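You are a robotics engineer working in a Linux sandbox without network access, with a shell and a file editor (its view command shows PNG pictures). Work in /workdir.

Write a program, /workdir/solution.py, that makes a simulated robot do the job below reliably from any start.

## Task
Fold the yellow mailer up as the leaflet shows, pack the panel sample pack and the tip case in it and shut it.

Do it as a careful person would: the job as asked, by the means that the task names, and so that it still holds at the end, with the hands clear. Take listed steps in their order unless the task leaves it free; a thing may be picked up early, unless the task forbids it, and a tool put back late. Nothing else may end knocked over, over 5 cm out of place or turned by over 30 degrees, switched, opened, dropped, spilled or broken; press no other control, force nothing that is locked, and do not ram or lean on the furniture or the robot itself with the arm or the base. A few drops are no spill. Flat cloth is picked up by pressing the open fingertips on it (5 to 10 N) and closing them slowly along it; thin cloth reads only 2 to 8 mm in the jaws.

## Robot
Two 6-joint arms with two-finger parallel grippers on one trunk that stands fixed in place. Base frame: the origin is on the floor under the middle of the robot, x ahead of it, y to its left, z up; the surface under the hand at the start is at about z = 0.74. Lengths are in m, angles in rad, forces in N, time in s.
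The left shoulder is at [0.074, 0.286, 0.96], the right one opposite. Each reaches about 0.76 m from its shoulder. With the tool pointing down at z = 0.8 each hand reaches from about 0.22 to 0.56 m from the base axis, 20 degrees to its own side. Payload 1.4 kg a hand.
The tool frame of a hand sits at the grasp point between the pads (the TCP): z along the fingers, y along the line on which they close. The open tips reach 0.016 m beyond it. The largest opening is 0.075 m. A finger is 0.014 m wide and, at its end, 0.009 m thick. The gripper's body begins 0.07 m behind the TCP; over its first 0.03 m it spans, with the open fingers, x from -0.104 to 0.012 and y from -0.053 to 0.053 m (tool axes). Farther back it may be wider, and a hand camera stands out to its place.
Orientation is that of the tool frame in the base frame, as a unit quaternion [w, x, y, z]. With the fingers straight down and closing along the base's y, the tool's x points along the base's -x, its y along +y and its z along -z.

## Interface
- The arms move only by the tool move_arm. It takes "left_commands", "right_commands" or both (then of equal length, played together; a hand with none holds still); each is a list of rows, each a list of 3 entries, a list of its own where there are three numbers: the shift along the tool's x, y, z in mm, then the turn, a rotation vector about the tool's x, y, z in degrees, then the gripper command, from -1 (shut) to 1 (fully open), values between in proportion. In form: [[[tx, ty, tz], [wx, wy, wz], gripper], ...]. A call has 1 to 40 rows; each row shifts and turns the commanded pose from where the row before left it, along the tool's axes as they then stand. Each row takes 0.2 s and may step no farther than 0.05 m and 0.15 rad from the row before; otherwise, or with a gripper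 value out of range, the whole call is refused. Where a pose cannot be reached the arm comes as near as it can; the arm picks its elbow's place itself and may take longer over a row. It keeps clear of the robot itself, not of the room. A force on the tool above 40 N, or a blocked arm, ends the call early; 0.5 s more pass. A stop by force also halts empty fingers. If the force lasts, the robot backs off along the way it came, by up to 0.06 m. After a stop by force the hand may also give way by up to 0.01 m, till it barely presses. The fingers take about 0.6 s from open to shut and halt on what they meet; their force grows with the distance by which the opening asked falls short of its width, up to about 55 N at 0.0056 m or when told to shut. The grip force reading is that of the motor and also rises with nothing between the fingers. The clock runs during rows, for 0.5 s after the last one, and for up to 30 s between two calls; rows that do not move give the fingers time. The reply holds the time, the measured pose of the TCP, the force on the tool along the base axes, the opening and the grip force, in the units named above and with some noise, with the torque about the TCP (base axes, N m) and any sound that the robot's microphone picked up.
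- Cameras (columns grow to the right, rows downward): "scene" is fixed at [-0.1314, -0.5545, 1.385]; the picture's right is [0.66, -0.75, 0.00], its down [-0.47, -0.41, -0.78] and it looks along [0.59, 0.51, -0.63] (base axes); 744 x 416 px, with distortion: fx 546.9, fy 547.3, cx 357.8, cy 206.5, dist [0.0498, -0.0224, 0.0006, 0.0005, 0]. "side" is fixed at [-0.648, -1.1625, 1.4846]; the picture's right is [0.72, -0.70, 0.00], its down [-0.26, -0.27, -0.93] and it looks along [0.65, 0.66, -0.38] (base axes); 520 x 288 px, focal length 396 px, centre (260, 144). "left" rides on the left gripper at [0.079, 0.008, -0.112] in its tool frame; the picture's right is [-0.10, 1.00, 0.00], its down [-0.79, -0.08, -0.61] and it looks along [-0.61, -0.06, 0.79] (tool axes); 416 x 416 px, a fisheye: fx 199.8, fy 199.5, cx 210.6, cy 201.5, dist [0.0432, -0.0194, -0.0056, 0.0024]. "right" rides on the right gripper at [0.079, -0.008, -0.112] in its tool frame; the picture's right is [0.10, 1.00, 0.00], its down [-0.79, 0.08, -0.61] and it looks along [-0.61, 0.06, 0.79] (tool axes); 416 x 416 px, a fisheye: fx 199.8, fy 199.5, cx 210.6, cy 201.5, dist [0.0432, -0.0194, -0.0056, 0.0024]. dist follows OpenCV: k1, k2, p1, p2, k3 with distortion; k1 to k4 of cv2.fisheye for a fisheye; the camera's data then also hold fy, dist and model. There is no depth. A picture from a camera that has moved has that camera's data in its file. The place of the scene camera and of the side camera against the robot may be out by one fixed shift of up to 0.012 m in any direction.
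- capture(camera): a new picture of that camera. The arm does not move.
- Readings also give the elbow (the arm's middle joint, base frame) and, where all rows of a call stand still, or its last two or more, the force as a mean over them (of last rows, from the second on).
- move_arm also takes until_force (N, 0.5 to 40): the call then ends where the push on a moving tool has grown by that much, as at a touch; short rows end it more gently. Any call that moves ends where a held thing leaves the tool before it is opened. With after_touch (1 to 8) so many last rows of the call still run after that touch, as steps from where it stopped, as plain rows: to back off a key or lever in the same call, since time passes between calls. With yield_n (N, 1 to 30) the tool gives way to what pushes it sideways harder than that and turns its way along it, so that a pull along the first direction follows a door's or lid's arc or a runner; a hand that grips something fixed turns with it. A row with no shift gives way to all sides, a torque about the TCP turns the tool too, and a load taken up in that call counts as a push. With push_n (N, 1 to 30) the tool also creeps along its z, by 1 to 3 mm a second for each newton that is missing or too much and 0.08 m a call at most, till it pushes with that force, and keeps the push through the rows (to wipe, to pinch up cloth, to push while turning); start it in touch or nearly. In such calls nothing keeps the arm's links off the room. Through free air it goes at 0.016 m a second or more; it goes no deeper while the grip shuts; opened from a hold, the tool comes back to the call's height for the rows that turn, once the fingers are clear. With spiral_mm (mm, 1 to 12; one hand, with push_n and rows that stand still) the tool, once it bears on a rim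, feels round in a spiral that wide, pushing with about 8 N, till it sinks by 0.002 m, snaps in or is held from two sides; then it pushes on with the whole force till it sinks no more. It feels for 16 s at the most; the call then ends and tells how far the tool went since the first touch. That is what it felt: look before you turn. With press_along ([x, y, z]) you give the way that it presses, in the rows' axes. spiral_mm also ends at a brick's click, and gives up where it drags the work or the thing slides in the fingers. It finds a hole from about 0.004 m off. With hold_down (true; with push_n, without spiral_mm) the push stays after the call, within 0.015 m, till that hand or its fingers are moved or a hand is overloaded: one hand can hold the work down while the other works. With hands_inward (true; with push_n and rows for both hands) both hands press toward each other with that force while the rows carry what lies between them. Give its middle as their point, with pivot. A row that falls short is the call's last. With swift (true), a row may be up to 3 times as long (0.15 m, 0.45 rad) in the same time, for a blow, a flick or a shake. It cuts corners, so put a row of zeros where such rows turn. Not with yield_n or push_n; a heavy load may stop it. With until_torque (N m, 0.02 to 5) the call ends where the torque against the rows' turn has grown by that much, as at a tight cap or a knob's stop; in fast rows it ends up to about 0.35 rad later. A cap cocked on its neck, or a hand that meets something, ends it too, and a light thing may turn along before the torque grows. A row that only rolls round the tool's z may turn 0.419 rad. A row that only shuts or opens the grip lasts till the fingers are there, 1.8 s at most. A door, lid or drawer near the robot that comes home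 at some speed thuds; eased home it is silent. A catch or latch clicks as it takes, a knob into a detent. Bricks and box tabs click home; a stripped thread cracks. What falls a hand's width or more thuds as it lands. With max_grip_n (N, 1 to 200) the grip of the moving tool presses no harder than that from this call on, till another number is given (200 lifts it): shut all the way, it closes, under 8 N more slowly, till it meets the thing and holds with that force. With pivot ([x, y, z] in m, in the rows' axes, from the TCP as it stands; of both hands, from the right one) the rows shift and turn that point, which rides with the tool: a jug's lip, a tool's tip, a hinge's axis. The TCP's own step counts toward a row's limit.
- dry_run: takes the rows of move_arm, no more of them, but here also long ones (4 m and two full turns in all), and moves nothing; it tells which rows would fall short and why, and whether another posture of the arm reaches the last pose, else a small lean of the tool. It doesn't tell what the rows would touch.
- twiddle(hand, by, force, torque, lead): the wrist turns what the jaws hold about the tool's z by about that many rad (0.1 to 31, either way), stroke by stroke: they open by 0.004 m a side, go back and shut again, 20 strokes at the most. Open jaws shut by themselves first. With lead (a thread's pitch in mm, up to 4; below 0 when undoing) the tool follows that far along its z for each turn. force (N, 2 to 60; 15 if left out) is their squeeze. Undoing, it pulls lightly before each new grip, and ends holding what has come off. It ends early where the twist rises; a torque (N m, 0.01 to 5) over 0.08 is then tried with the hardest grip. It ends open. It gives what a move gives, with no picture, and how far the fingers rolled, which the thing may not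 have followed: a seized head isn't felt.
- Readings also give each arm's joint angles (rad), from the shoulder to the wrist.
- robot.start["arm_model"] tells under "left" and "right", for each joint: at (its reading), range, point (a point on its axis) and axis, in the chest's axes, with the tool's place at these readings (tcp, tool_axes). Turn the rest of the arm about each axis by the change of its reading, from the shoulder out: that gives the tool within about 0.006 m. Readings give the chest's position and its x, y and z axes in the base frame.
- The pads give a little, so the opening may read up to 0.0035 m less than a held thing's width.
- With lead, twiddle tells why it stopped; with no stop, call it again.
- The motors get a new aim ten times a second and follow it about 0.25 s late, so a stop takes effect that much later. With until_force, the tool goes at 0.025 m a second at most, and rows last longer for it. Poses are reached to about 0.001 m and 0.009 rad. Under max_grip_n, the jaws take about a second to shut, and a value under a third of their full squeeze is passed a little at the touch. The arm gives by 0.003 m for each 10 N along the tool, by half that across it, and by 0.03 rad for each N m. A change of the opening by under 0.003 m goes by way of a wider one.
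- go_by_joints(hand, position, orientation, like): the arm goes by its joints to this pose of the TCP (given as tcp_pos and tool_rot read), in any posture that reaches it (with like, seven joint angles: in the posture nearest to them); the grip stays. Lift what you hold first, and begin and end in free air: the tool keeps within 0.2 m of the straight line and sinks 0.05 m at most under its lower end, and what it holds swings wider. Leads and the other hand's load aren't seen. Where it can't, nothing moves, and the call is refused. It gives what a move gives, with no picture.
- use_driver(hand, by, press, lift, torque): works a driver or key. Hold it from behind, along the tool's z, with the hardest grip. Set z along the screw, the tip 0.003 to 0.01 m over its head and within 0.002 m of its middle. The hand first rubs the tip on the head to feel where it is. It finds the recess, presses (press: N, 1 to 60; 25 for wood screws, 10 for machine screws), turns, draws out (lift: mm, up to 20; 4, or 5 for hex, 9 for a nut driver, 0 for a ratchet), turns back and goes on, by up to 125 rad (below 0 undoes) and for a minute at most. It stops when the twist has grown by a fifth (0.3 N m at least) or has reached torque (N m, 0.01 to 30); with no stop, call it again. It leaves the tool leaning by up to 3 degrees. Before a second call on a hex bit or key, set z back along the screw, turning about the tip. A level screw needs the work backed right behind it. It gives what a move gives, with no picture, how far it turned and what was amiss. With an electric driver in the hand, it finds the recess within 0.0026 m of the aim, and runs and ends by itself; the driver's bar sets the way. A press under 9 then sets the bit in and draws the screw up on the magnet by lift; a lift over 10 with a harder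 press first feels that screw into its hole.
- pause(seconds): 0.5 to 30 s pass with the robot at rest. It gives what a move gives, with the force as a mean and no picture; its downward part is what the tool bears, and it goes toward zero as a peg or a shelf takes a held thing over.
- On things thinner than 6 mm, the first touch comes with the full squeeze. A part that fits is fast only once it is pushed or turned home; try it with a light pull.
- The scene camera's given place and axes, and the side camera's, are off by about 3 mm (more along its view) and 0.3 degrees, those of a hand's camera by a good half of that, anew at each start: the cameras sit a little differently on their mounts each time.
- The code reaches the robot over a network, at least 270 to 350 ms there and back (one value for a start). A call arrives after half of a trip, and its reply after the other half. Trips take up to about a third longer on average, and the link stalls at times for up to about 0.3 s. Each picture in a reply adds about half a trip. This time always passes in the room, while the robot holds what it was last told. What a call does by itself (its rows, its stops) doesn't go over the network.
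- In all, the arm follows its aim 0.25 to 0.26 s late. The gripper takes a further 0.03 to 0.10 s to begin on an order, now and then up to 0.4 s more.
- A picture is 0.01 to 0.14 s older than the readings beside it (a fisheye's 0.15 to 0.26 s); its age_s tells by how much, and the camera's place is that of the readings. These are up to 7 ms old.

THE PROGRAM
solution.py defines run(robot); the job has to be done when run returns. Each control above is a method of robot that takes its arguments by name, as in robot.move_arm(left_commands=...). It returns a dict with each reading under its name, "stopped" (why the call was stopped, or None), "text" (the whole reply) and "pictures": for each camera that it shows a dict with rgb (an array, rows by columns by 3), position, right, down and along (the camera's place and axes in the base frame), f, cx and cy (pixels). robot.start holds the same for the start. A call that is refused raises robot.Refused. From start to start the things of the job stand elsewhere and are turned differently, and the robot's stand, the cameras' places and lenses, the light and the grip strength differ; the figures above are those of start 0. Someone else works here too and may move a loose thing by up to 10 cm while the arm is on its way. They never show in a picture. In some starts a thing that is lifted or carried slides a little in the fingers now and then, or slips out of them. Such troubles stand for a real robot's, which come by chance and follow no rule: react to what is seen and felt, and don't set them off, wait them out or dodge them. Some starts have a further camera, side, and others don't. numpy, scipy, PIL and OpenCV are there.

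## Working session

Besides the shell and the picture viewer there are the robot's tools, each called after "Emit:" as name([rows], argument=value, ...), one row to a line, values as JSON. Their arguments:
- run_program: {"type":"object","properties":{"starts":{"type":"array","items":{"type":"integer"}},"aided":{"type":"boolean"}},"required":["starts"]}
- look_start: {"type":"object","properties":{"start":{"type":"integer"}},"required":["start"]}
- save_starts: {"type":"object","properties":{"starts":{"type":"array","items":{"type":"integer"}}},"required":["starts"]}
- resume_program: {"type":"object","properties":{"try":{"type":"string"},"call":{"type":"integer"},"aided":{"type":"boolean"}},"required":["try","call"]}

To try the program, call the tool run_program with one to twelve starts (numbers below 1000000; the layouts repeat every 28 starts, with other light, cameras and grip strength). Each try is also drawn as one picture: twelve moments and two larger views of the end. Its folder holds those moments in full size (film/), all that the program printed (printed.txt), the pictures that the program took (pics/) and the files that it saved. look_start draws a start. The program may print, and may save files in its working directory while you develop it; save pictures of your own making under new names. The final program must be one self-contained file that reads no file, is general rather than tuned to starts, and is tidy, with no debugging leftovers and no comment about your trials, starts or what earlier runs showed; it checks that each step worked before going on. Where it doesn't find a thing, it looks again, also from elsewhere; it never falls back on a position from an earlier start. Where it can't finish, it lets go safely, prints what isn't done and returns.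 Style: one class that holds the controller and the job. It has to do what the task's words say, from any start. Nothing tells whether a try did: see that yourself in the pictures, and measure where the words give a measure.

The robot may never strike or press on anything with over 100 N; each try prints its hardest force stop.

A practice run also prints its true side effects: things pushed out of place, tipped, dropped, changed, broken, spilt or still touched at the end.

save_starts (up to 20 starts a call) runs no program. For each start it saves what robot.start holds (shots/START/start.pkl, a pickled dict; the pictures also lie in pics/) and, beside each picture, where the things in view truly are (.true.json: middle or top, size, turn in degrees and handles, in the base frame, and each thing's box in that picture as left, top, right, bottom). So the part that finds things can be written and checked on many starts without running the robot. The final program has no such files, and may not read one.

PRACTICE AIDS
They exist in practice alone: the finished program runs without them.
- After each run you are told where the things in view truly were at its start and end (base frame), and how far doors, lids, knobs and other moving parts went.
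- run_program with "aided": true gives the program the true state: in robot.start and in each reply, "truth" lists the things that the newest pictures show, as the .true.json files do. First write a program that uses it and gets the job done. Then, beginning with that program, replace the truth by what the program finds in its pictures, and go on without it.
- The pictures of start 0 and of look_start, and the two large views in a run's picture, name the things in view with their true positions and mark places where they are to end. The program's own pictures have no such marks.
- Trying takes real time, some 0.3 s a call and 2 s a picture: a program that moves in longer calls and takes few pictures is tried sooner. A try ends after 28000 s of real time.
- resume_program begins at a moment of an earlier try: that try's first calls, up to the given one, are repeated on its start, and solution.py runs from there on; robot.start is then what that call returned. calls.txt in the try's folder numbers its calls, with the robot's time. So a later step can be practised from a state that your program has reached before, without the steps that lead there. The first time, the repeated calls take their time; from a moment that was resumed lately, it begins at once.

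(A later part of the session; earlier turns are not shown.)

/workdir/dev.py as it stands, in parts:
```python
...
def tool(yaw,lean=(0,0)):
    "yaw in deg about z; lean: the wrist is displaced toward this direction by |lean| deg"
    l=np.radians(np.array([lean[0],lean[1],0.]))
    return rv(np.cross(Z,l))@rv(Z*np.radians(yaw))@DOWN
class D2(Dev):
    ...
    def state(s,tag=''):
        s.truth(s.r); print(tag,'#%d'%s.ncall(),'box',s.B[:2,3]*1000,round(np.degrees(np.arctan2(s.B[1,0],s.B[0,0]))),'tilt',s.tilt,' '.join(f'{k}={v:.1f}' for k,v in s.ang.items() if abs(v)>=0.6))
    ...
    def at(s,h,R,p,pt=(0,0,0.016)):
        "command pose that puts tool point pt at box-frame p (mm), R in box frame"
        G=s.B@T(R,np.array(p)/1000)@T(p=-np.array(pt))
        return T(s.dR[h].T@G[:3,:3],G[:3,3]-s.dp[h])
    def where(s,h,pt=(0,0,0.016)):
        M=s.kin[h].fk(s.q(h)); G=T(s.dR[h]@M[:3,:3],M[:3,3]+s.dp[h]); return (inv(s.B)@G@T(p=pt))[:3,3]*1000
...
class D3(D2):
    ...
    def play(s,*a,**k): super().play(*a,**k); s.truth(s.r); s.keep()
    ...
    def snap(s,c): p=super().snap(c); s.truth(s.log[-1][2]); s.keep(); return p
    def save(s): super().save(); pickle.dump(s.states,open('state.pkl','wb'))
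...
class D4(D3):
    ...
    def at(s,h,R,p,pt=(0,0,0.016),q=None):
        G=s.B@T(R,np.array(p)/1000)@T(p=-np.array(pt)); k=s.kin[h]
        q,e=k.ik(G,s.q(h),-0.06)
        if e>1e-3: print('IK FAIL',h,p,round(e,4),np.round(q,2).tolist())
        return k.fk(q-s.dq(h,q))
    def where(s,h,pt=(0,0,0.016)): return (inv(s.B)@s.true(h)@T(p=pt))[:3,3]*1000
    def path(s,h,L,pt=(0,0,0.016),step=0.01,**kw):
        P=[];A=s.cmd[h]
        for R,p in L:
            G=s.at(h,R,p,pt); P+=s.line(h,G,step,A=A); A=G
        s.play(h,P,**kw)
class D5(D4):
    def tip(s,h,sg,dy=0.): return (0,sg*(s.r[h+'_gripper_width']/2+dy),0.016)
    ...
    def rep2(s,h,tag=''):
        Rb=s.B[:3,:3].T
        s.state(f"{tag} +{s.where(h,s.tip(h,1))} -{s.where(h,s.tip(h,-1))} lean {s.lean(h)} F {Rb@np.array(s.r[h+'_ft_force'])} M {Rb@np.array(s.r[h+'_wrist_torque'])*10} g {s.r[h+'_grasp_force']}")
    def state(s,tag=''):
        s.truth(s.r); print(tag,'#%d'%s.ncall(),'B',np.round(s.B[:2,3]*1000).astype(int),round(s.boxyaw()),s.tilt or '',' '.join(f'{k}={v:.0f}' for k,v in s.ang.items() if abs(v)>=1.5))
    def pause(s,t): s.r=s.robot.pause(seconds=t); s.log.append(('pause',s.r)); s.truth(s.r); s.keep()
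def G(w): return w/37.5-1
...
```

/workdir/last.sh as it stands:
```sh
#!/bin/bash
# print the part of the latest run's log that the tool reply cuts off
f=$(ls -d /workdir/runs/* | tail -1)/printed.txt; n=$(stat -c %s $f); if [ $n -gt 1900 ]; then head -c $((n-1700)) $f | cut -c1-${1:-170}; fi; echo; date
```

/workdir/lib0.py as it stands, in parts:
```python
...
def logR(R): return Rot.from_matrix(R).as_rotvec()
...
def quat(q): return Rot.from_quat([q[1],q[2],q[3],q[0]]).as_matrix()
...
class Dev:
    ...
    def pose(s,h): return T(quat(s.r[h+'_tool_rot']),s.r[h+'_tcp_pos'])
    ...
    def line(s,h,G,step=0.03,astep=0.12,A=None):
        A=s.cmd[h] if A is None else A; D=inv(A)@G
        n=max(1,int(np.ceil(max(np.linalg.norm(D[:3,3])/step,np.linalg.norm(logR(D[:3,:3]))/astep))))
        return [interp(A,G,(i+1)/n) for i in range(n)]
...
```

Emit:
run_program(starts=[6], aided=true)

```text
start 6: the program ran to its end; ended at 60 s after 33 calls; force stops 0; side effects: none; picture: runs/016_start6/film.png
truly, at the start (base frame, m): yellow mailer middle [0.323, -0.022, 0.741], turned -117.0 degrees; panel sample pack middle [0.323, 0.189, 0.749], turned 59.0 degrees; yellow mailer inside top [0.327, -0.024, 0.743], turned -117.0 degrees; tip case middle [0.482, 0.252, 0.748], turned -38.0 degrees; yellow mailer right front ear middle [0.2, -0.081, 0.741], turned to -0.0 degrees (shut 90.0, open 0.0); yellow mailer front wall middle [0.249, 0.016, 0.741], turned to 0.0 degrees (shut 90.0, open 0.0); yellow mailer right outer wall middle [0.269, -0.127, 0.741], turned to -0.0 degrees (shut 90.0, open 0.0); yellow mailer right wall top middle [0.254, -0.156, 0.741], turned to 0.0 degrees (shut 90.0, open 0.0); yellow mailer left front ear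 middle [0.3, 0.112, 0.741], turned to -0.0 degrees (shut 90.0, open 0.0); yellow mailer right back ear middle [0.346, -0.156, 0.741], turned to 0.0 degrees (shut 90.0, open 0.0); yellow mailer back wall middle [0.397, -0.061, 0.741], turned to -0.0 degrees (shut 90.0, open 0.0); yellow mailer right inner wall middle [0.239, -0.185, 0.741], turned to 0.0 degrees (shut 90.0, open 0.0); yellow mailer left wall top middle [0.392, 0.112, 0.741], turned to 0.0 degrees (shut 90.0, open 0.0); yellow mailer left inner wall middle [0.407, 0.141, 0.741], turned to 0.0 degrees (shut 90.0, open 0.0); yellow mailer left outer wall middle [0.377, 0.083, 0.741], turned to -0.0 degrees (shut 90.0, open 0.0); yellow mailer left back ear middle [0.446, 0.037, 0.741], turned to 0.0 degrees (shut 90.0, open 0.0)
truly, at the end (base frame, m): yellow mailer middle [0.32, -0.026, 0.742], turned -117.0 degrees; panel sample pack middle [0.323, 0.189, 0.749], turned 59.0 degrees; yellow mailer inside top [0.324, -0.027, 0.743], turned -117.0 degrees; tip case middle [0.482, 0.252, 0.748], turned -38.0 degrees; yellow mailer right wall top middle [0.252, -0.16, 0.742], turned to 0.4 degrees (shut 90.0, open 0.0); yellow mailer right outer wall middle [0.267, -0.131, 0.742], turned to -0.0 degrees (shut 90.0, open 0.0); yellow mailer right inner wall middle [0.237, -0.189, 0.742], turned to 0.6 degrees (shut 90.0, open 0.0); yellow mailer right front ear middle [0.198, -0.085, 0.742], turned to 0.0 degrees (shut 90.0, open 0.0); yellow mailer right back ear middle [0.344, -0.16, 0.742], turned to 0.0 degrees (shut 90.0, open 0.0); brake nut middle [0.345, -0.28, 0.747], turned -90.0 degrees; brake disc middle [0.245, -0.315, 0.744], turned -90.0 degrees; yellow mailer front wall middle [0.246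, 0.012, 0.742], turned to 0.1 degrees (shut 90.0, open 0.0); yellow mailer back wall middle [0.395, -0.064, 0.742], turned to -0.0 degrees (shut 90.0, open 0.0); yellow mailer right lid wing middle [0.424, -0.189, 0.742], turned to 0.0 degrees (shut 90.0, open 0.0); driver card middle [0.435, -0.265, 0.76], turned -85.0 degrees; pressure washer middle [0.325, -0.36, 0.744], turned -90.0 degrees
truly, parts that move: yellow mailer right front ear turns from 90 (shut) to 0 (open) degrees: -0 at the start, -0 to -0 on the way, 0 at the end; yellow mailer front wall turns from 90 (shut) to 0 (open) degrees: 0 at the start, 0 to 0.1 on the way, 0.1 at the end; yellow mailer right outer wall turns from 90 (shut) to 0 (open) degrees: -0 at the start, -0 to -0 on the way, -0 at the end; yellow mailer right wall top turns from 90 (shut) to 0 (open) degrees: 0 at the start, 0 to 0.9 on the way, 0.9 at the end; yellow mailer left front ear turns from 90 (shut) to 0 (open) degrees: -0 at the start, -0 to -0 on the way, -0 at the end; yellow mailer right back ear turns from 90 (shut) to 0 (open) degrees: 0 at the start, 0 to 0 on the way, 0 at the end; yellow mailer back wall turns from 90 (shut) to 0 (open) degrees: -0 at the start, -0 to -0 on the way, 0 at the end; yellow mailer right inner wall turns from 90 (shut) to 0 (open) degrees: 0 at the start, 0 to 0 on the way, 0 at the end
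down +[136.3  -1.4   1.9] -[211.4  -1.   -0.7] lean [ 2. -0.] F [ 1.7  0.3 10.4] M [ 0.6 -2.6  0.2] g 0.1 #4 B [323 -22] -117  
roll +[144.4  -2.1   3.7] -[206.4  -1.5  17.3] lean [-12.4   0.7] F [2.9 0.8 4.9] M [-0.1  1.7  0. ] g 0.0 #5 B [323 -22] -117  
open +[142.8  -1.9   3.6] -[215.4  -1.   20.8] lean [-13.4   0.3] F [0.6 2.2 7.1] M [-0.1  3.4 -0.4] g 0.1 #8 B [323 -22] -117  
up #11 B [323 -22] -117  
down +[135.5  -1.    3.2] -[210.2  -0.9  -0.1] lean [2.5 0.2] F [2.  0.1 1.7] M [-0.3  0.1  0. ] g 0.0 #15 B [323 -22] -117  
roll +[143.4  -2.4   6. ] -[196.6  -1.8  33.5] lean [-27.4   0.1] F [2.9 0.3 3.5] M [-0.4  1.6  0.2] g 0.0 #16 B [322 -24] -117  
open +[142.5  -2.3   5.7] -[207.6  -1.4  41.6] lean [-28.9   0.1] F [0.9 1.3 8.6] M [ 0.6  2.9 -0.7] g 0.0 #19 B [322 -24] -117  
up #22 B [322 -24] -117  
down +[135.3  -2.    3.5] -[209.8  -2.   -0.2] lean [2.8 0. ] F [1.  0.3 1.4] M [-0.5 -0.1  0.1] g 0.0 #26 B [322 -24] -117  
roll +[144.3  -0.7   8.6] -[182.8  -0.5  43.8] lean [-42.4  -0.2] F [ 4.2 -1.4  2.7] M [ 0.4  0.9 -0.3] g 0.1 #27 B [320 -26] -117  
open +[142.9  -1.5   7.7] -[196.3  -0.3  59.7] lean [-44.2  -0.3] F [-2.2  2.6  7.2] M [ 1.   2.7 -1.1] g 0.1 #30 B [320 -26] -117  
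up #33 B [320 -26] -117
```

```bash
cd /workdir; cat > chk.py <<'E'
import sys,glob; from lib0 import *
np.set_printoptions(suppress=True,precision=1,linewidth=200)
L=pickle.load(open(glob.glob(f'runs/{sys.argv[1]}*/log.pkl')[0],'rb'))
for i,e in enumerate(L):
    if e[0]=='move':
        h=e[1]; r=e[3]; M=T(quat(r[h+'_tool_rot']),r[h+'_tcp_pos']); C=e[2]
        print(i,h[0],r['t'],'err',(M-C)[:3,3]*1000,np.degrees(logR(M[:3,:3]@C[:3,:3].T)),'F',r[h+'_ft_force'],r[h+'_gripper_width'],[ (k,str(v)[:80]) for k,v in r.items() if not k.startswith(('left_','right_','chest')) and k not in('t','text','pictures','truth') and v])
E
python chk.py 016
```

```text
1 r 3.2 err [-0.6 -0.8 -2.3] [-0.5 -0.3  0.2] F [-1.5, -1.2, 0.4] 0.0752 [("right joints allow a turn about the tool's z of", '[1.047, -2.269]')]
3 r 5.2 err [ 0.6  0.7 -0.8] [-0.3 -0.2  0. ] F [-0.5, -0.1, 1.3] 0.0752 [("right joints allow a turn about the tool's z of", '[1.047, -2.094]')]
4 r 7.5 err [-0.4  0.9  9.1] [ 0.4 -0.2  0.3] F [-0.5, -1.6, 10.4] 0.0752 [("right joints allow a turn about the tool's z of", '[1.047, 0.0]')]
5 r 11.3 err [-1.2  1.8 10.5] [1.  0.4 0.4] F [-0.6, -2.9, 4.9] 0.0634 [("right joints allow a turn about the tool's z of", '[0.873, -2.269]')]
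8 r 14.1 err [-2.8 -2.  11.5] [-0.1  0.5  0.3] F [1.7, -1.5, 7.1] 0.0747 [("right joints allow a turn about the tool's z of", '[0.873, -2.269]')]
9 r 16.1 err [0.6 0.7 7.2] [ 0.6 -0.2  0.1] F [0.2, -1.4, -1.5] 0.0748 [("right joints allow a turn about the tool's z of", '[0.873, -2.443]')]
10 r 18.1 err [-1.  -1.4  8.7] [ 0.4 -0.6 -0.3] F [0.8, 0.9, -1.7] 0.0748 [("right joints allow a turn about the tool's z of", '[0.873, -3.316]')]
12 r 20.0 err [ 0.8 -0.9  6.7] [ 0.3 -0.5 -0.1] F [2.4, 1.0, -0.7] 0.0748 [("right joints allow a turn about the tool's z of", '[1.047, -2.269]')]
14 r 22.0 err [-0.3 -0.7  9.3] [ 0.3 -0.4 -0.2] F [0.1, 0.0, 1.7] 0.0748 [("right joints allow a turn about the tool's z of", '[1.047, -2.094]')]
15 r 24.3 err [-1.   0.7  9.7] [ 0.9 -0.2  0.1] F [-0.8, -1.8, 1.7] 0.0748 [("right joints allow a turn about the tool's z of", '[1.047, -2.094]')]
16 r 30.2 err [-1.6  1.4 10.5] [ 0.8 -0.1  0.4] F [-1.0, -2.7, 3.5] 0.0599 [("right joints allow a turn about the tool's z of", '[0.873, -2.443]')]
19 r 33.1 err [-3.3 -4.4 14.7] [-0.5  0.8  0.5] F [0.8, -1.4, 8.6] 0.0744 [("right joints allow a turn about the tool's z of", '[0.873, -2.269]')]
20 r 35.2 err [-1.1 -1.7  9. ] [ 0.7 -0.6  0.4] F [-1.3, -1.4, 0.0] 0.0746 [("right joints allow a turn about the tool's z of", '[0.698, -2.443]')]
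21 r 36.9 err [-0.1  0.3  8.2] [ 0.3 -0.5 -0.1] F [3.4, 3.4, -1.1] 0.0746 [("right joints allow a turn about the tool's z of", '[0.873, -3.316]')]
23 r 38.9 err [-2.4 -0.5  8.9] [ 0.3 -0.6 -0.1] F [2.1, 3.0, -1.2] 0.0746 [("right joints allow a turn about the tool's z of", '[1.047, -2.269]')]
25 r 40.9 err [-1.5 -0.3  9.3] [ 0.5 -0.9 -0.1] F [-0.7, 0.3, 2.8] 0.0746 [("right joints allow a turn about the tool's z of", '[1.047, -2.094]')]
26 r 43.2 err [-1.5  2.4  9.8] [ 1.2 -0.6  0.1] F [-0.2, -1.0, 1.4] 0.0746 [("right joints allow a turn about the tool's z of", '[1.047, -2.094]')]
27 r 51.7 err [-3.5  0.5 11.7] [ 0.8 -0.3  0.4] F [-3.1, -3.1, 2.7] 0.0522 [("right joints allow a turn about the tool's z of", '[0.698, -2.793]')]
30 r 54.6 err [-4.5 -5.1 18.6] [-0.8  0.9  0.9] F [3.3, 0.8, 7.2] 0.0746 [("right joints allow a turn about the tool's z of", '[0.698, -2.443]')]
31 r 56.7 err [0.6 1.  8.8] [ 0.9 -0.7  0.2] F [-2.3, -3.3, 1.2] 0.075 [("right joints allow a turn about the tool's z of", '[0.698, -3.491]')]
32 r 58.8 err [-1.4  0.   9.7] [ 0.5 -0.4 -0.2] F [2.3, 2.2, -0.2] 0.075 [("right joints allow a turn about the tool's z of", '[0.873, -3.316]')]
```

```bash
cd /workdir; cat >> dev.py <<'E'
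def sync(s,h): s.cmd[h]=s.pose(h)
D5.sync=sync
E
cat > solution.py <<'E'
import sys; sys.path.insert(0,'/workdir')
from dev import *
def run(robot):
  d=D5(robot); h='right'
  try:
    R=lambda a:tool(90,(a,0)); c=(0,0,0.016)
    d.path(h,[(R(3),(174,0,60))],c,step=0.04,grip=1); d.snap(h)
    d.path(h,[(R(1),(173,0,12))],c,step=0.02)
    d.path(h,[(R(0.7),(173,0,-13))],c,step=0.003); d.rep2(h,'down')
    d.play(h,[d.cmd[h]]*2,grip=G(66)); d.rep2(h,'shut')
    d.play(h,[d.cmd[h]]*2,grip=-1,max_grip_n=1.5); d.rep2(h,'force')
    for a in (-3,-8,-15,-22,-30,-40,-50):
      pt=d.tip(h,1,0.009); x=d.where(h,pt)[0]
      d.path(h,[(R(a),(x,0,-13))],pt); d.rep2(h,f'roll {a}')
      if d.ang['Riw']<2: break
    d.snap(h); d.snap('scene')
    d.play(h,[d.cmd[h]]*3,grip=1); d.rep2(h,'open')
    pt=(0,0.0465,0.016)
    d.path(h,[(R(a),(x,0,6)),(R(a),(x-15,0,20))],pt)
    d.path(h,[(R(-10),(100,0,70))],pt); d.snap(h); d.state('up')
    d.pause(10); d.state('later')
  finally: d.save()
E
```

```text
(no output)
```

Emit:
run_program(starts=[6], aided=true)

```text
start 6: the program ran to its end; ended at 37 s after 16 calls; force stops 0; side effects: none; picture: runs/017_start6/film.png
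truly, at the start (base frame, m): yellow mailer middle [0.323, -0.022, 0.741], turned -117.0 degrees; panel sample pack middle [0.323, 0.189, 0.749], turned 59.0 degrees; yellow mailer inside top [0.327, -0.024, 0.743], turned -117.0 degrees; tip case middle [0.482, 0.252, 0.748], turned -38.0 degrees; yellow mailer right front ear middle [0.2, -0.081, 0.741], turned to -0.0 degrees (shut 90.0, open 0.0); yellow mailer front wall middle [0.249, 0.016, 0.741], turned to 0.0 degrees (shut 90.0, open 0.0); yellow mailer right outer wall middle [0.269, -0.127, 0.741], turned to -0.0 degrees (shut 90.0, open 0.0); yellow mailer right wall top middle [0.254, -0.156, 0.741], turned to 0.0 degrees (shut 90.0, open 0.0); yellow mailer left front ear middle [0.3, 0.112, 0.741], turned to -0.0 degrees (shut 90.0, open 0.0); yellow mailer right back ear middle [0.346, -0.156, 0.741], turned to 0.0 degrees (shut 90.0, open 0.0); yellow mailer back wall middle [0.397, -0.061, 0.741], turned to -0.0 degrees (shut 90.0, open 0.0); yellow mailer right inner wall middle [0.239, -0.185, 0.741], turned to 0.0 degrees (shut 90.0, open 0.0); yellow mailer left wall top middle [0.392, 0.112, 0.741], turned to 0.0 degrees (shut 90.0, open 0.0); yellow mailer left inner wall middle [0.407, 0.141, 0.741], turned to 0.0 degrees (shut 90.0, open 0.0); yellow mailer left outer wall middle [0.377, 0.083, 0.741], turned to -0.0 degrees (shut 90.0, open 0.0); yellow mailer left back ear middle [0.446, 0.037, 0.741], turned to 0.0 degrees (shut 90.0, open 0.0)
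truly, at the end (base frame, m): yellow mailer middle [0.325, -0.018, 0.742], turned -117.0 degrees; panel sample pack middle [0.323, 0.189, 0.749], turned 59.0 degrees; yellow mailer inside top [0.329, -0.019, 0.743], turned -117.0 degrees; tip case middle [0.482, 0.252, 0.748], turned -38.0 degrees; yellow mailer right wall top middle [0.256, -0.152, 0.742], turned to -0.1 degrees (shut 90.0, open 0.0); yellow mailer right outer wall middle [0.271, -0.123, 0.742], turned to 0.1 degrees (shut 90.0, open 0.0); yellow mailer right inner wall middle [0.242, -0.181, 0.742], turned to 0.2 degrees (shut 90.0, open 0.0); yellow mailer right back ear middle [0.349, -0.152, 0.742], turned to 0.6 degrees (shut 90.0, open 0.0); yellow mailer right front ear middle [0.202, -0.077, 0.742], turned to 0.6 degrees (shut 90.0, open 0.0); brake nut middle [0.345, -0.28, 0.747], turned -90.0 degrees; yellow mailer back wall middle [0.4, -0.056, 0.742], turned to -0.0 degrees (shut 90.0, open 0.0); yellow mailer front wall middle [0.251, 0.02, 0.741], turned to 0.0 degrees (shut 90.0, open 0.0); brake disc middle [0.245, -0.315, 0.744], turned -90.0 degrees; yellow mailer right lid wing middle [0.428, -0.181, 0.742], turned to 0.1 degrees (shut 90.0, open 0.0); driver card middle [0.435, -0.265, 0.76], turned -85.0 degrees; yellow mailer lid middle [0.472, -0.093, 0.742], turned to -0.1 degrees (shut 90.0, open 0.0)
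truly, parts that move: yellow mailer right front ear turns from 90 (shut) to 0 (open) degrees: -0 at the start, -0 to -0 on the way, 0 at the end; yellow mailer front wall turns from 90 (shut) to 0 (open) degrees: 0 at the start, 0 to 0 on the way, 0 at the end; yellow mailer right outer wall turns from 90 (shut) to 0 (open) degrees: -0 at the start, -0.1 to -0 on the way, -0 at the end; yellow mailer right wall top turns from 90 (shut) to 0 (open) degrees: 0 at the start, 0 to 0.5 on the way, 0.5 at the end; yellow mailer left front ear turns from 90 (shut) to 0 (open) degrees: -0 at the start, -0 to -0 on the way, -0 at the end; yellow mailer right back ear turns from 90 (shut) to 0 (open) degrees: 0 at the start, 0 to 0 on the way, 0 at the end; yellow mailer back wall turns from 90 (shut) to 0 (open) degrees: -0 at the start, -0 to -0 on the way, -0 at the end; yellow mailer right inner wall turns from 90 (shut) to 0 (open) degrees: 0 at the start, -0.1 to 0 on the way, -0.1 at the end
down +[134.5  -0.6   1.4] -[209.6  -0.5   0.1] lean [1.  0.1] F [ 3.3  0.9 14.9] M [ 1.2  5.  -0.7] g 0.1 #4 B [323 -22] -117  
shut +[142.1  -2.3   1.2] -[209.8  -1.8   0.2] lean [0.9 0.2] F [ 2.8  1.8 14.8] M [ 0.8  4.1 -0.7] g 11.1 #5 B [325 -20] -117  
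force +[147.6  -2.9   1.5] -[209.2  -2.    1.1] lean [0.4 0.6] F [ 3.7  1.7 15.9] M [ 0.9  4.6 -0.6] g 3.2 #6 B [325 -20] -117  
roll -3 +[148.2  -2.4   1.6] -[209.5  -1.5   4.7] lean [-2.8  0.4] F [ 4.5  2.1 13.1] M [ 0.6  4.9 -0.5] g 3.3 #7 B [325 -20] -117  Rtop=2 Riw=2
roll -8 +[148.4  -2.8   2. ] -[209.2  -1.9  10.1] lean [-7.6  0.5] F [ 3.4  2.1 10.7] M [ 0.1  5.5 -0.1] g 1.6 #8 B [325 -20] -117  Rtop=5 Riw=5
roll -15 +[150.1  -1.5   4.4] -[197.1  -1.1  16.3] lean [-14.3   0.7] F [ 1.6 -1.   5.8] M [-0.2  1.5  0. ] g 0.0 #9 B [324 -21] -117  
open +[151.6   0.1   3.6] -[222.    1.1  26.5] lean [-18.   -0.2] F [ 1.4  4.1 10.3] M [ 0.2  3.6 -1.9] g 0.0 #12 B [323 -23] -117  
up #15 B [325 -18] -117  
later #16 B [325 -18] -117
```

```bash
cd /workdir; cat > solution.py <<'E'
import sys; sys.path.insert(0,'/workdir')
from dev import *
def run(robot):
  d=D5(robot); h='right'
  try:
    R=lambda a:tool(90,(a,0)); c=(0,0,0.016)
    d.path(h,[(R(3),(180,0,60))],c,step=0.04,grip=G(66)); d.snap(h)
    d.path(h,[(R(1),(180,0,12))],c,step=0.02)
    d.path(h,[(R(0.9),(180,0,-13))],c,step=0.003); d.rep2(h,'down')
    d.play(h,[d.cmd[h]]*1,grip=G(57.5)); d.rep2(h,'shut')
    w=57.5
    for a in (-8,-15,-22,-30,-40,-50):
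      pt=d.tip(h,1,0.009); x=d.where(h,pt)[0]
      d.play(h,d.line(h,d.at(h,R(a),(x,0,-13),pt),astep=0.05)); d.rep2(h,f'roll {a}')
      if d.ang['Riw']<2: break
      if d.r[h+'_grasp_force']<5: w-=3.1; d.play(h,[d.cmd[h]]*1,grip=G(w)); d.rep2(h,'shut')
    d.snap(h); d.snap('scene')
    d.play(h,[d.cmd[h]]*3,grip=G(w+10)); d.rep2(h,'open')
    pt=d.tip(h,1,0.009)
    d.path(h,[(R(a),(x,0,6)),(R(a),(x-15,0,20))],pt)
    d.path(h,[(R(-10),(100,0,70))],pt); d.snap(h); d.state('up')
    d.pause(10); d.state('later')
  finally: d.save()
E
```

```text
(no output)
```

Emit:
run_program(starts=[6], aided=true)

```text
start 6: the program ran to its end; ended at 33 s after 16 calls; force stops 0; side effects: none; picture: runs/018_start6/film.png
truly, at the start (base frame, m): yellow mailer middle [0.323, -0.022, 0.741], turned -117.0 degrees; panel sample pack middle [0.323, 0.189, 0.749], turned 59.0 degrees; yellow mailer inside top [0.327, -0.024, 0.743], turned -117.0 degrees; tip case middle [0.482, 0.252, 0.748], turned -38.0 degrees; yellow mailer right front ear middle [0.2, -0.081, 0.741], turned to -0.0 degrees (shut 90.0, open 0.0); yellow mailer front wall middle [0.249, 0.016, 0.741], turned to 0.0 degrees (shut 90.0, open 0.0); yellow mailer right outer wall middle [0.269, -0.127, 0.741], turned to -0.0 degrees (shut 90.0, open 0.0); yellow mailer right wall top middle [0.254, -0.156, 0.741], turned to 0.0 degrees (shut 90.0, open 0.0); yellow mailer left front ear middle [0.3, 0.112, 0.741], turned to -0.0 degrees (shut 90.0, open 0.0); yellow mailer right back ear middle [0.346, -0.156, 0.741], turned to 0.0 degrees (shut 90.0, open 0.0); yellow mailer back wall middle [0.397, -0.061, 0.741], turned to -0.0 degrees (shut 90.0, open 0.0); yellow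 mailer right inner wall middle [0.239, -0.185, 0.741], turned to 0.0 degrees (shut 90.0, open 0.0); yellow mailer left wall top middle [0.392, 0.112, 0.741], turned to 0.0 degrees (shut 90.0, open 0.0); yellow mailer left inner wall middle [0.407, 0.141, 0.741], turned to 0.0 degrees (shut 90.0, open 0.0); yellow mailer left outer wall middle [0.377, 0.083, 0.741], turned to -0.0 degrees (shut 90.0, open 0.0); yellow mailer left back ear middle [0.446, 0.037, 0.741], turned to 0.0 degrees (shut 90.0, open 0.0)
truly, at the end (base frame, m): yellow mailer middle [0.324, -0.021, 0.742], turned -117.0 degrees; panel sample pack middle [0.323, 0.189, 0.749], turned 59.0 degrees; yellow mailer inside top [0.328, -0.022, 0.743], turned -117.0 degrees; tip case middle [0.482, 0.252, 0.748], turned -38.0 degrees; yellow mailer right wall top middle [0.255, -0.154, 0.742], turned to 0.2 degrees (shut 90.0, open 0.0); yellow mailer right outer wall middle [0.27, -0.125, 0.742], turned to -0.0 degrees (shut 90.0, open 0.0); yellow mailer right inner wall middle [0.24, -0.183, 0.742], turned to -0.0 degrees (shut 90.0, open 0.0); yellow mailer right back ear middle [0.347, -0.155, 0.742], turned to 0.0 degrees (shut 90.0, open 0.0); yellow mailer right front ear middle [0.201, -0.079, 0.742], turned to 0.0 degrees (shut 90.0, open 0.0); brake nut middle [0.345, -0.28, 0.747], turned -90.0 degrees; yellow mailer back wall middle [0.399, -0.059, 0.742], turned to -0.0 degrees (shut 90.0, open 0.0); yellow mailer front wall middle [0.251, 0.018, 0.742], turned to 0.0 degrees (shut 90.0, open 0.0); yellow mailer right lid wing middle [0.426, -0.185, 0.742], turned to 0.0 degrees (shut 90.0, open 0.0); brake disc middle [0.245, -0.315, 0.744], turned -90.0 degrees; driver card middle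 [0.435, -0.265, 0.76], turned -85.0 degrees; yellow mailer lid middle [0.471, -0.097, 0.742], turned to 0.0 degrees (shut 90.0, open 0.0)
truly, parts that move: yellow mailer right front ear turns from 90 (shut) to 0 (open) degrees: -0 at the start, -0 to -0 on the way, 0 at the end; yellow mailer front wall turns from 90 (shut) to 0 (open) degrees: 0 at the start, 0 to 0 on the way, -0 at the end; yellow mailer right outer wall turns from 90 (shut) to 0 (open) degrees: -0 at the start, -0.1 to -0 on the way, -0 at the end; yellow mailer right wall top turns from 90 (shut) to 0 (open) degrees: 0 at the start, 0 to 0.5 on the way, 0.5 at the end; yellow mailer left front ear turns from 90 (shut) to 0 (open) degrees: -0 at the start, -0 to -0 on the way, -0 at the end; yellow mailer right back ear turns from 90 (shut) to 0 (open) degrees: 0 at the start, 0 to 0 on the way, 0 at the end; yellow mailer back wall turns from 90 (shut) to 0 (open) degrees: -0 at the start, -0 to -0 on the way, 0 at the end; yellow mailer right inner wall turns from 90 (shut) to 0 (open) degrees: 0 at the start, 0 to 0 on the way, -0 at the end
down +[146.7  -1.    1.8] -[212.3  -0.5   0.4] lean [1.2 0. ] F [ 2.7 -0.4 10.9] M [ 1.   3.3 -0.8] g 0.0 #4 B [323 -22] -117  
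shut +[150.9  -1.8   1.4] -[209.7  -1.5   0.1] lean [1.3 0.3] F [ 3.7 -0.2  9.9] M [ 0.8  3.1 -0.2] g 7.9 #5 B [324 -21] -117  
roll -8 +[150.5  -1.9   2.2] -[208.9  -1.6   9.9] lean [-7.5  0.2] F [4.  1.2 9.2] M [ 0.6  3.  -0.9] g 5.7 #6 B [324 -21] -117  Rtop=4 Riw=6
roll -15 +[150.2  -1.8   3.5] -[207.   -1.3  18.2] lean [-14.5   0.5] F [2.9 0.6 9.6] M [ 0.1  3.8 -1.2] g 4.3 #7 B [324 -21] -117  Rtop=9 Riw=9
shut +[154.6  -2.5   3.7] -[207.3  -2.   18.3] lean [-15.6   0.4] F [2.4 1.3 6.6] M [-0.3  2.6 -1. ] g 2.3 #8 B [324 -21] -117  Rtop=9 Riw=9
roll -22 +[154.1  -1.7   4.7] -[204.7  -1.1  25. ] lean [-21.8   0.5] F [1.8 0.4 4.7] M [-0.2  1.7 -0.2] g 0.1 #9 B [324 -21] -117  
open +[153.8  -2.    4.4] -[213.2  -1.2  29.5] lean [-22.9   0.7] F [-1.8  2.   8.8] M [ 0.6  3.1 -0.4] g 0.0 #12 B [324 -21] -117  
up #15 B [324 -21] -117  
later #16 B [324 -21] -117
```

```bash
cd /workdir; sed -i 's/,\[ (k,str.*$/)/' chk.py; python chk.py 018; python chk.py 017; python chk.py 015; python chk.py 011
```

```text
1 r 2.0 err [ 1.3 -0.9 -1.7] [-0.3 -0.2  0.2] F [0.6, 0.3, 1.5] 0.0659
3 r 4.1 err [ 1.1  0.1 -0.7] [-0.  -0.1  0.4] F [-0.5, -1.4, 2.5] 0.0659
4 r 6.7 err [ 0.   1.5 14. ] [ 0.2 -0.   0.4] F [-1.6, -2.2, 10.9] 0.0656
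5 r 8.1 err [ 0.9  2.7 13.2] [ 0.5 -0.   0.2] F [-1.8, -3.2, 9.9] 0.0589
6 r 9.7 err [-0.6  0.4 14.1] [ 0.5 -0.1  0.4] F [-0.7, -4.1, 9.2] 0.0589
7 r 11.2 err [-1.2  0.2 14.3] [0.7 0.5 0.3] F [-0.8, -2.9, 9.6] 0.0587
8 r 12.4 err [-2.8 -0.7 14. ] [-0.1  0.6  0.6] F [0.1, -2.7, 6.6] 0.0547
9 r 13.9 err [-1.5  0.3 13.4] [0.5 0.6 0.4] F [-0.5, -1.8, 4.7] 0.0545
12 r 16.7 err [-3.1 -1.8 15.4] [-0.3  1.1  0.4] F [2.6, 0.7, 8.8] 0.0644
13 r 18.8 err [ 0.4 -1.7  9.8] [-0.2 -0.2  0. ] F [-0.4, -0.3, -2.0] 0.0647
14 r 20.9 err [-0.2 -0.3 10. ] [-0.4 -0.3  0. ] F [0.3, 1.0, -1.8] 0.0647
1 r 2.2 err [-0.  -0.9 -1.6] [-0.4 -0.4  0. ] F [-0.1, 0.3, 1.7] 0.0752
3 r 4.1 err [-0.4  0.7 -0.9] [ 0.1 -0.1  0.1] F [-2.4, -2.5, 0.7] 0.0752
4 r 6.9 err [ 0.9  1.3 14.2] [ 0.3 -0.1  0.1] F [-0.7, -3.4, 14.9] 0.0751
5 r 8.1 err [-0.5  0.4 14.4] [ 0.3 -0.1  0.2] F [0.3, -3.3, 14.8] 0.0677
6 r 14.2 err [-2.1 -1.  14.1] [-0.   0.7  0.6] F [-0.2, -4.1, 15.9] 0.0616
7 r 15.3 err [-1.   1.2 13.6] [0.3 0.5 0.9] F [-0.2, -5.0, 13.1] 0.0613
8 r 16.4 err [-2.1  0.4 14.7] [0.8 0.5 0.8] F [0.3, -4.0, 10.7] 0.0613
9 r 18.2 err [ 0.3  3.6 12.6] [0.9 0.4 0.3] F [-1.6, -1.0, 5.8] 0.0485
12 r 21.2 err [ -5.2 -10.5  17.4] [-2.7  1.3  0.9] F [3.0, -3.1, 10.3] 0.0741
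13 r 23.3 err [-0.2 -1.5  9.9] [-0.1 -0.3  0.4] F [0.7, -1.2, -1.9] 0.0747
14 r 25.4 err [ 0.6 -0.5  9.3] [-0.2 -0.5  0.5] F [2.0, 1.1, -0.9] 0.0747
1 r 2.0 err [-0.  -1.3 -1.6] [-0.4 -0.1  0.3] F [-0.1, 0.0, 1.7] 0.0752
3 r 4.1 err [ 0.4 -0.7 -1.2] [-0.5 -0.3  0.1] F [-0.7, 0.2, 1.3] 0.0752
4 r 6.4 err [0.5 0.  9.4] [ 0.2 -0.4  0.4] F [0.5, -1.4, 11.6] 0.0751
5 r 8.7 err [0.7 0.  9.5] [ 1.2 -0.3  0.2] F [-1.5, -3.0, 9.8] 0.0695
6 r 12.1 err [-1.1 -2.4  9.4] [ 0.8 -0.3  0.1] F [-0.1, -2.8, 7.0] 0.0655
7 r 15.1 err [-0.1 -1.2  9.8] [ 0.9 -0.3  0.1] F [-1.1, -2.0, 5.3] 0.0618
8 r 18.5 err [-2.4 -1.  11.2] [ 0.8 -0.2  0.4] F [-1.1, -2.0, 3.1] 0.0557
11 r 21.5 err [-2.9 -6.9 17.2] [-0.5  0.8  0.5] F [4.1, 2.2, 6.5] 0.0744
12 r 23.5 err [-4.1 -9.3 -5.4] [ 0.6 -0.5  0.4] F [0.1, -0.2, -0.6] 0.075
13 r 25.6 err [-1.8 -0.2  2.6] [-0.2 -0.  -0.4] F [2.9, 3.2, -1.4] 0.075
1 l 12.9 err [-0.6 -0.  -1.2] [ 0.1 -0.1 -0.2] F [-0.8, -1.3, 1.0] 0.0
2 l 14.7 err [-1.8 -0.1 12.7] [-0.   0.8  0.6] F [5.1, 1.3, 22.1] 0.0
3 r 17.4 err [-0.8 -0.4  1.2] [-0.4 -0.2  0.4] F [1.4, 1.0, 0.1] 0.0401
4 r 18.8 err [ 1.2 -0.7  0. ] [-0.5 -0.3  0.1] F [0.2, 0.2, 0.9] 0.0401
5 r 21.1 err [ 0.7 -1.1  6.7] [-0.5 -0.2  0.1] F [0.8, -0.7, 9.4] 0.0397
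6 r 23.3 err [ -7.  -13.4  -1.6] [-4.2  1.5  0.5] F [1.3, -9.0, 21.6] 0.0406
8 r 25.4 err [-1.7 -0.7 -3. ] [-0.3  0.2  0.1] F [2.6, 0.8, -1.9] 0.0401
9 r 26.8 err [ 0.2 -0.1 -3.1] [-0.1 -0.  -0.1] F [-0.1, 0.2, -2.6] 0.0401
10 r 28.7 err [ 0.8 -0.1 -3.2] [-0.   0.2 -0.1] F [0.0, -0.5, -2.4] 0.0401
11 r 30.6 err [-0.  -0.2 -3.9] [ 0.3 -0.1  0.1] F [1.0, 0.9, -2.6] 0.0401
12 r 32.5 err [ 0.5  0.7 -3. ] [ 0.5 -0.   0.3] F [-1.3, -1.0, -1.1] 0.0401
13 r 34.5 err [-0.7  0.9 -1. ] [0.7 0.5 0.2] F [-2.3, -3.0, 0.8] 0.0401
14 r 36.8 err [-1.1  1.5 -0.5] [ 0.6  0.3 -0. ] F [-1.4, -1.5, 0.8] 0.0401
17 r 40.8 err [ 1.1  1.7 -1.1] [ 0.   0.2 -0.2] F [1.0, 0.8, -2.9] 0.0401
```

```bash
cd /workdir; cat > solution.py <<'E'
import sys; sys.path.insert(0,'/workdir')
from dev import *
def run(robot):
  d=D5(robot); h='right'
  def pr(tag):
    M=d.pose(h); qc,_=d.kin[h].ik(d.cmd[h],d.q(h),0); _,Jm,_=d.kin[h].fk(d.q(h),True)
    tau=Jm.T@np.r_[d.r[h+'_ft_force'],d.r[h+'_wrist_torque']]
    print(tag,(M-d.cmd[h])[:3,3]*1000,d.r[h+'_ft_force'],np.round((d.q(h)-qc)*1000).astype(int),np.round(tau*10).astype(int))
  try:
    R=tool(90); c=(0,0,0.016)
    d.path(h,[(R,(120,0,60))],c,step=0.04,grip=-1)
    for lead,mid in ((6,1),(12,0),(12,1),(12,2),(20,1),(12,3)):
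      d.path(h,[(R,(120,0,20))],c); d.sync(h); d.path(h,[(R,(120,0,12))],c); pr(f'L{lead} {mid} air')
      d.path(h,[(R,(120,0,1.5-lead))],c,step=0.003); pr('dn')
      if mid==1:
        d.play(h,[d.cmd[h]]*2); pr('zero')
        d.path(h,[(tool(92),(120,0,1.5-lead))],c); pr('rot')
        d.path(h,[(tool(90),(120,0,.5-lead))],c); pr('rot')
      if mid==2:
        d.play(h,[d.cmd[h]]*2,grip=G(10)); pr('open')
      if mid==3:
        d.path(h,[(R,(120,0,4.5-lead))],c); pr('3up')
      d.path(h,[(R,(120,0,20))],c,grip=-1); pr('up')
  finally: d.save()
E
```

```text
(no output)
```

Emit:
run_program(starts=[6], aided=true)

```text
start 6: the program ran to its end; ended at 58 s after 36 calls; force stops 4, the hardest at 53 N; side effects: none; picture: runs/019_start6/film.png
truly, at the start (base frame, m): yellow mailer middle [0.323, -0.022, 0.741], turned -117.0 degrees; panel sample pack middle [0.323, 0.189, 0.749], turned 59.0 degrees; yellow mailer inside top [0.327, -0.024, 0.743], turned -117.0 degrees; tip case middle [0.482, 0.252, 0.748], turned -38.0 degrees; yellow mailer right front ear middle [0.2, -0.081, 0.741], turned to -0.0 degrees (shut 90.0, open 0.0); yellow mailer front wall middle [0.249, 0.016, 0.741], turned to 0.0 degrees (shut 90.0, open 0.0); yellow mailer right outer wall middle [0.269, -0.127, 0.741], turned to -0.0 degrees (shut 90.0, open 0.0); yellow mailer right wall top middle [0.254, -0.156, 0.741], turned to 0.0 degrees (shut 90.0, open 0.0); yellow mailer left front ear middle [0.3, 0.112, 0.741], turned to -0.0 degrees (shut 90.0, open 0.0); yellow mailer right back ear middle [0.346, -0.156, 0.741], turned to 0.0 degrees (shut 90.0, open 0.0); yellow mailer back wall middle [0.397, -0.061, 0.741], turned to -0.0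 degrees (shut 90.0, open 0.0); yellow mailer right inner wall middle [0.239, -0.185, 0.741], turned to 0.0 degrees (shut 90.0, open 0.0); yellow mailer left wall top middle [0.392, 0.112, 0.741], turned to 0.0 degrees (shut 90.0, open 0.0); yellow mailer left inner wall middle [0.407, 0.141, 0.741], turned to 0.0 degrees (shut 90.0, open 0.0); yellow mailer left outer wall middle [0.377, 0.083, 0.741], turned to -0.0 degrees (shut 90.0, open 0.0); yellow mailer left back ear middle [0.446, 0.037, 0.741], turned to 0.0 degrees (shut 90.0, open 0.0)
truly, at the end (base frame, m): yellow mailer middle [0.323, -0.023, 0.742], turned -117.0 degrees; panel sample pack middle [0.323, 0.189, 0.749], turned 59.0 degrees; yellow mailer inside top [0.326, -0.024, 0.743], turned -117.0 degrees; tip case middle [0.482, 0.252, 0.748], turned -38.0 degrees; yellow mailer right outer wall middle [0.268, -0.127, 0.742], turned to -0.0 degrees (shut 90.0, open 0.0); yellow mailer right wall top middle [0.253, -0.157, 0.742], turned to 1.3 degrees (shut 90.0, open 0.0); yellow mailer right inner wall middle [0.239, -0.185, 0.742], turned to 0.1 degrees (shut 90.0, open 0.0); yellow mailer right back ear middle [0.346, -0.157, 0.742], turned to 0.2 degrees (shut 90.0, open 0.0); yellow mailer right front ear middle [0.2, -0.081, 0.742], turned to 0.2 degrees (shut 90.0, open 0.0); yellow mailer back wall middle [0.397, -0.061, 0.742], turned to 0.0 degrees (shut 90.0, open 0.0); yellow mailer front wall middle [0.249, 0.016, 0.742], turned to 0.1 degrees (shut 90.0, open 0.0); yellow mailer right lid wing middle [0.425, -0.186, 0.742], turned to 0.2 degrees (shut 90.0, open 0.0); brake nut middle [0.345, -0.28, 0.747], turned -90.0 degrees; brake disc middle [0.245, -0.315, 0.744], turned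 -90.0 degrees; yellow mailer lid middle [0.47, -0.099, 0.742], turned to 0.1 degrees (shut 90.0, open 0.0); driver card middle [0.435, -0.265, 0.76], turned -85.0 degrees
truly, parts that move: yellow mailer right front ear turns from 90 (shut) to 0 (open) degrees: -0 at the start, -0 to -0 on the way, 0 at the end; yellow mailer front wall turns from 90 (shut) to 0 (open) degrees: 0 at the start, 0 to 0 on the way, 0 at the end; yellow mailer right outer wall turns from 90 (shut) to 0 (open) degrees: -0 at the start, -0.1 to -0 on the way, -0.1 at the end; yellow mailer right wall top turns from 90 (shut) to 0 (open) degrees: 0 at the start, 0 to 0.7 on the way, 0.7 at the end; yellow mailer left front ear turns from 90 (shut) to 0 (open) degrees: -0 at the start, -0 to -0 on the way, -0 at the end; yellow mailer right back ear turns from 90 (shut) to 0 (open) degrees: 0 at the start, 0 to 0.1 on the way, 0.1 at the end; yellow mailer back wall turns from 90 (shut) to 0 (open) degrees: -0 at the start, -0 to 0.1 on the way, 0 at the end; yellow mailer right inner wall turns from 90 (shut) to 0 (open) degrees: 0 at the start, 0 to 0 on the way, -0 at the end
31   9   0  -2]
rot [-5.3 -0.9  5. ] [2.6, -2.0, 25.3] [ -1 -10 -10  41  -8  18] [-11 -65 -37   4  -3   2]
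rot [-5.4 -1.1  6. ] [2.3, -2.0, 24.8] [  0 -10 -14  47  -8 -12] [ -8 -63 -35   5  -3  -1]
up [-1.6  0.3 -1.4] [-0.3, -1.2, -2.0] [ 0 14 -4 -1 -6 -3] [-2  6  6  1  2 -1]
L12 0 air [0.8 0.3 2. ] [-1.8, -1.6, 1.0] [ 2  0 -4  4  2  2] [ 0  3  9  7  0 -1]
dn [-4.  -1.3  7.1] [2.3, -3.5, 30.2] [  0 -25  -5  50  -5   0] [-12 -74 -38   8  -3  -1]
up [-0.7  0.1 -1.4] [-1.0, 0.0, -2.7] [ 2  2  1 -4 -1  2] [2 8 7 1 0 0]
L12 1 air [0.6 0.8 3.6] [0.0, -0.4, 1.5] [ 2 -7 -5 11  0  4] [-1 -3 -1  1 -1  0]
dn [-2.2 -0.3  9.8] [2.3, -4.4, 29.1] [ -1 -28 -10  52  -8  -1] [-13 -72 -36   8  -1  -2]
zero [-2.4 -0.4  9.9] [2.1, -3.3, 28.8] [ -1 -28 -10  52  -8  -1] [-10 -72 -38   7  -3  -1]
rot [-2.8 -0.8  8.8] [2.9, -3.3, 29.6] [ -1 -28  -7  54  -5  20] [-14 -74 -41   6  -2   1]
rot [-2.7 -1.1 10.6] [3.6, -2.0, 30.3] [  0 -27 -10  59  -5 -10] [ -9 -78 -47   4  -3  -1]
up [-1.  -0.   0.6] [-0.2, 0.6, -2.7] [ 2 -5  3  3  2  2] [ 2  6  3 -1 -1  0]
L12 2 air [ 0.2 -0.   0.7] [0.2, 0.3, 2.7] [ 2 -7 -4 10  4  4] [ 0 -7 -5  0 -2  1]
dn [-1.7  0.5  8.8] [-0.1, -3.6, 29.5] [ -1 -25 -12  55  -6  -1] [ -7 -70 -30  11  -4  -2]
STOP stopped in row 1 (right hand): the force on the tool passed its limit 
open [0. 0. 0.] [4.2, -1.7, 14.3] [ 1  2  3 -5  0  2] [-10 -42 -31  -3   1   0]
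up [-2.1 -0.6 -5.7] [1.8, 0.9, -1.3] [  0  12  15 -23  -1   2] [-1 -1 -7 -5  0  1]
L20 1 air [-0.2  0.2  0.4] [-1.7, -2.1, 1.5] [ 4 -4  3  1  0  2] [-1  2  9  7  1 -2]
STOP stopped in row 11 (right hand): the force on the tool passed its limit
dn [0. 0. 0.] [2.6, -0.2, 5.4] [-2  4 -1 -3  0 -2] [ -5 -19 -17  -4   1   1]
zero [-1.3 -3.6 -0.6] [1.5, 2.6, -0.4] [-6 -3  9 -2  3 -4] [  3  -4 -11  -6  -2   2]
STOP stopped in row 3 (right hand): the force on the tool passed its limit 
rot [0. 0. 0.] [2.1, -1.0, 5.6] [-5  1  1 -1 -2 -4] [ -6 -17 -13  -2   2   0]
STOP stopped in row 3 (right hand): the force on the tool passed its limit 
rot [0. 0. 0.] [2.5, 1.0, 5.5] [-4  2 -2  2 -1 -2] [ -2 -20 -19  -5  -1   1]
up [-2.3 -1.7 -1.3] [0.7, -0.1, -1.9] [-2  7 -1 13  0 -4] [-1  4  0 -2  1  0]
L12 3 air [ 0.4 -0.4 -0.7] [-2.2, -2.2, 1.2] [ 0 -5  1  0  4  0] [-1  3 12  8  0 -1]
dn [-0.8 -0.5  9.1] [2.1, -4.6, 29.2] [ -2 -26 -10  51  -1  -4] [-14 -71 -35   8  -1  -1]
3up [-0.2 -0.2  7.5] [3.6, -2.5, 23.1] [ -2 -23  -9  39  -3  -4] [-11 -61 -38   1  -1   0]
up [2.  0.5 1.6] [0.0, -0.1, -1.2] [-2 -5 -5  6  0 -4] [0 3 2 0 0 0]
```

```bash
cd /workdir; ./last.sh 200
```

```text
L6 1 air [-0.8 -1.  -0.6] [-1.3, 0.0, 1.1] [ 0  8 -7 10 -1  0] [ 2  0  4  3 -1 -1]
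dn [-2.6 -0.2  4.3] [2.5, -3.0, 26.6] [  0 -10 -12  38  -8  -3] [-10 -67 -37   5  -2  -1]
zero [-2.7 -0.2  4.3] [1.6, -4.7, 27.1] [  0 -10 -12  38  -8  -3] [-12 -66 -31   9   0  -2]
rot [-5.3 -0.9  5. ] [2.6, -2.0, 25.3] [ -1 -10 -10  41  -8  18] [-11 -65 -37   4  -3   2]
rot [-5.4 -1.1  6. ] [2.3, -2.0, 24.8] [  0 -10 -14  47  -8 -12] [ -8 -63 -35   5  -3  -1]
up [-1.6  0.3 -1.4] [-0.3, -1.2, -2.0] [ 0 14 -4 -1 -6 -3] [-2  6  6  1  2 -1]
L12 0 air [0.8 0.3 2. ] [-1.8, -1.6, 1.0] [ 2  0 -4  4  2  2] [ 0  3  9  7  0 -1]
dn [-4.  -1.3  7.1] [2.3, -3.5, 30.2] [  0 -25  -5  50  -5   0] [-12 -74 -38   8  -3  -1]
up [-0.7  0.1 -1.4] [-1.0, 0.0, -2.7] [ 2  2  1 -4 -1  2] [2 8 7 1 0 0]
L12 1 air [0.6 0.8 3.6] [0.0, -0.4, 1.5] [ 2 -7 -5 11  0  4] [-1 -3 -1  1 -1  0]
dn [-2.2 -0.3  9.8] [2.3, -4.4, 29.1] [ -1 -28 -10  52  -8  -1] [-13 -72 -36   8  -1  -2]
zero [-2.4 -0.4  9.9] [2.1, -3.3, 28.8] [ -1 -28 -10  52  -8  -1] [-10 -72 -38   7  -3  -1]
rot [-2.8 -0.8  

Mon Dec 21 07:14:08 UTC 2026
```

```bash
cd /workdir; cat > solution.py <<'E'
import sys; sys.path.insert(0,'/workdir')
from dev import *
def run(robot):
  d=D5(robot); h='right'
  try:
   for amax in (25,50):
    R=lambda a:tool(90,(a,0)); c=(0,0,0.016)
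    d.path(h,[(R(3),(187,0,60))],c,step=0.04,grip=G(53)); d.snap(h); d.sync(h)
    d.path(h,[(R(1.4),(187,0,12))],c,step=0.02)
    d.path(h,[(R(1.4),(187,0,-13))],c,step=0.003); d.rep2(h,'down')
    d.play(h,[d.cmd[h]]*1,grip=G(44)); d.rep2(h,'shut')
    pt=d.tip(h,1,0.009); x=d.where(h,pt)[0]
    d.play(h,[d.at(h,R(a),(x,0,-13+a*.1),pt) for a in np.arange(-2,-amax-1,-4)]); d.rep2(h,f'roll {amax}')
    d.snap(h); d.snap('scene')
    d.play(h,[d.cmd[h]]*1,grip=G(55)); d.rep2(h,'open')
    pt=d.tip(h,1,0.009); d.sync(h)
    d.path(h,[(R(-amax),(x-3,0,12)),(R(-amax),(x-20,0,25))],pt)
    d.path(h,[(R(-10),(120,0,70))],pt); d.snap(h); d.state('up')
    d.pause(5); d.state('later')
    if amax<50: d.path(h,[(R(0),(190,0,70))],(0,0,.016),grip=-1); d.path(h,[(R(0),(190,0,3))],(0,0,.016)); d.state('flatten');d.path(h,[(R(0),(190,0,50))],(0,0,.016)); d.state('flattened')
  finally: d.save()
E
```

```text
(no output)
```

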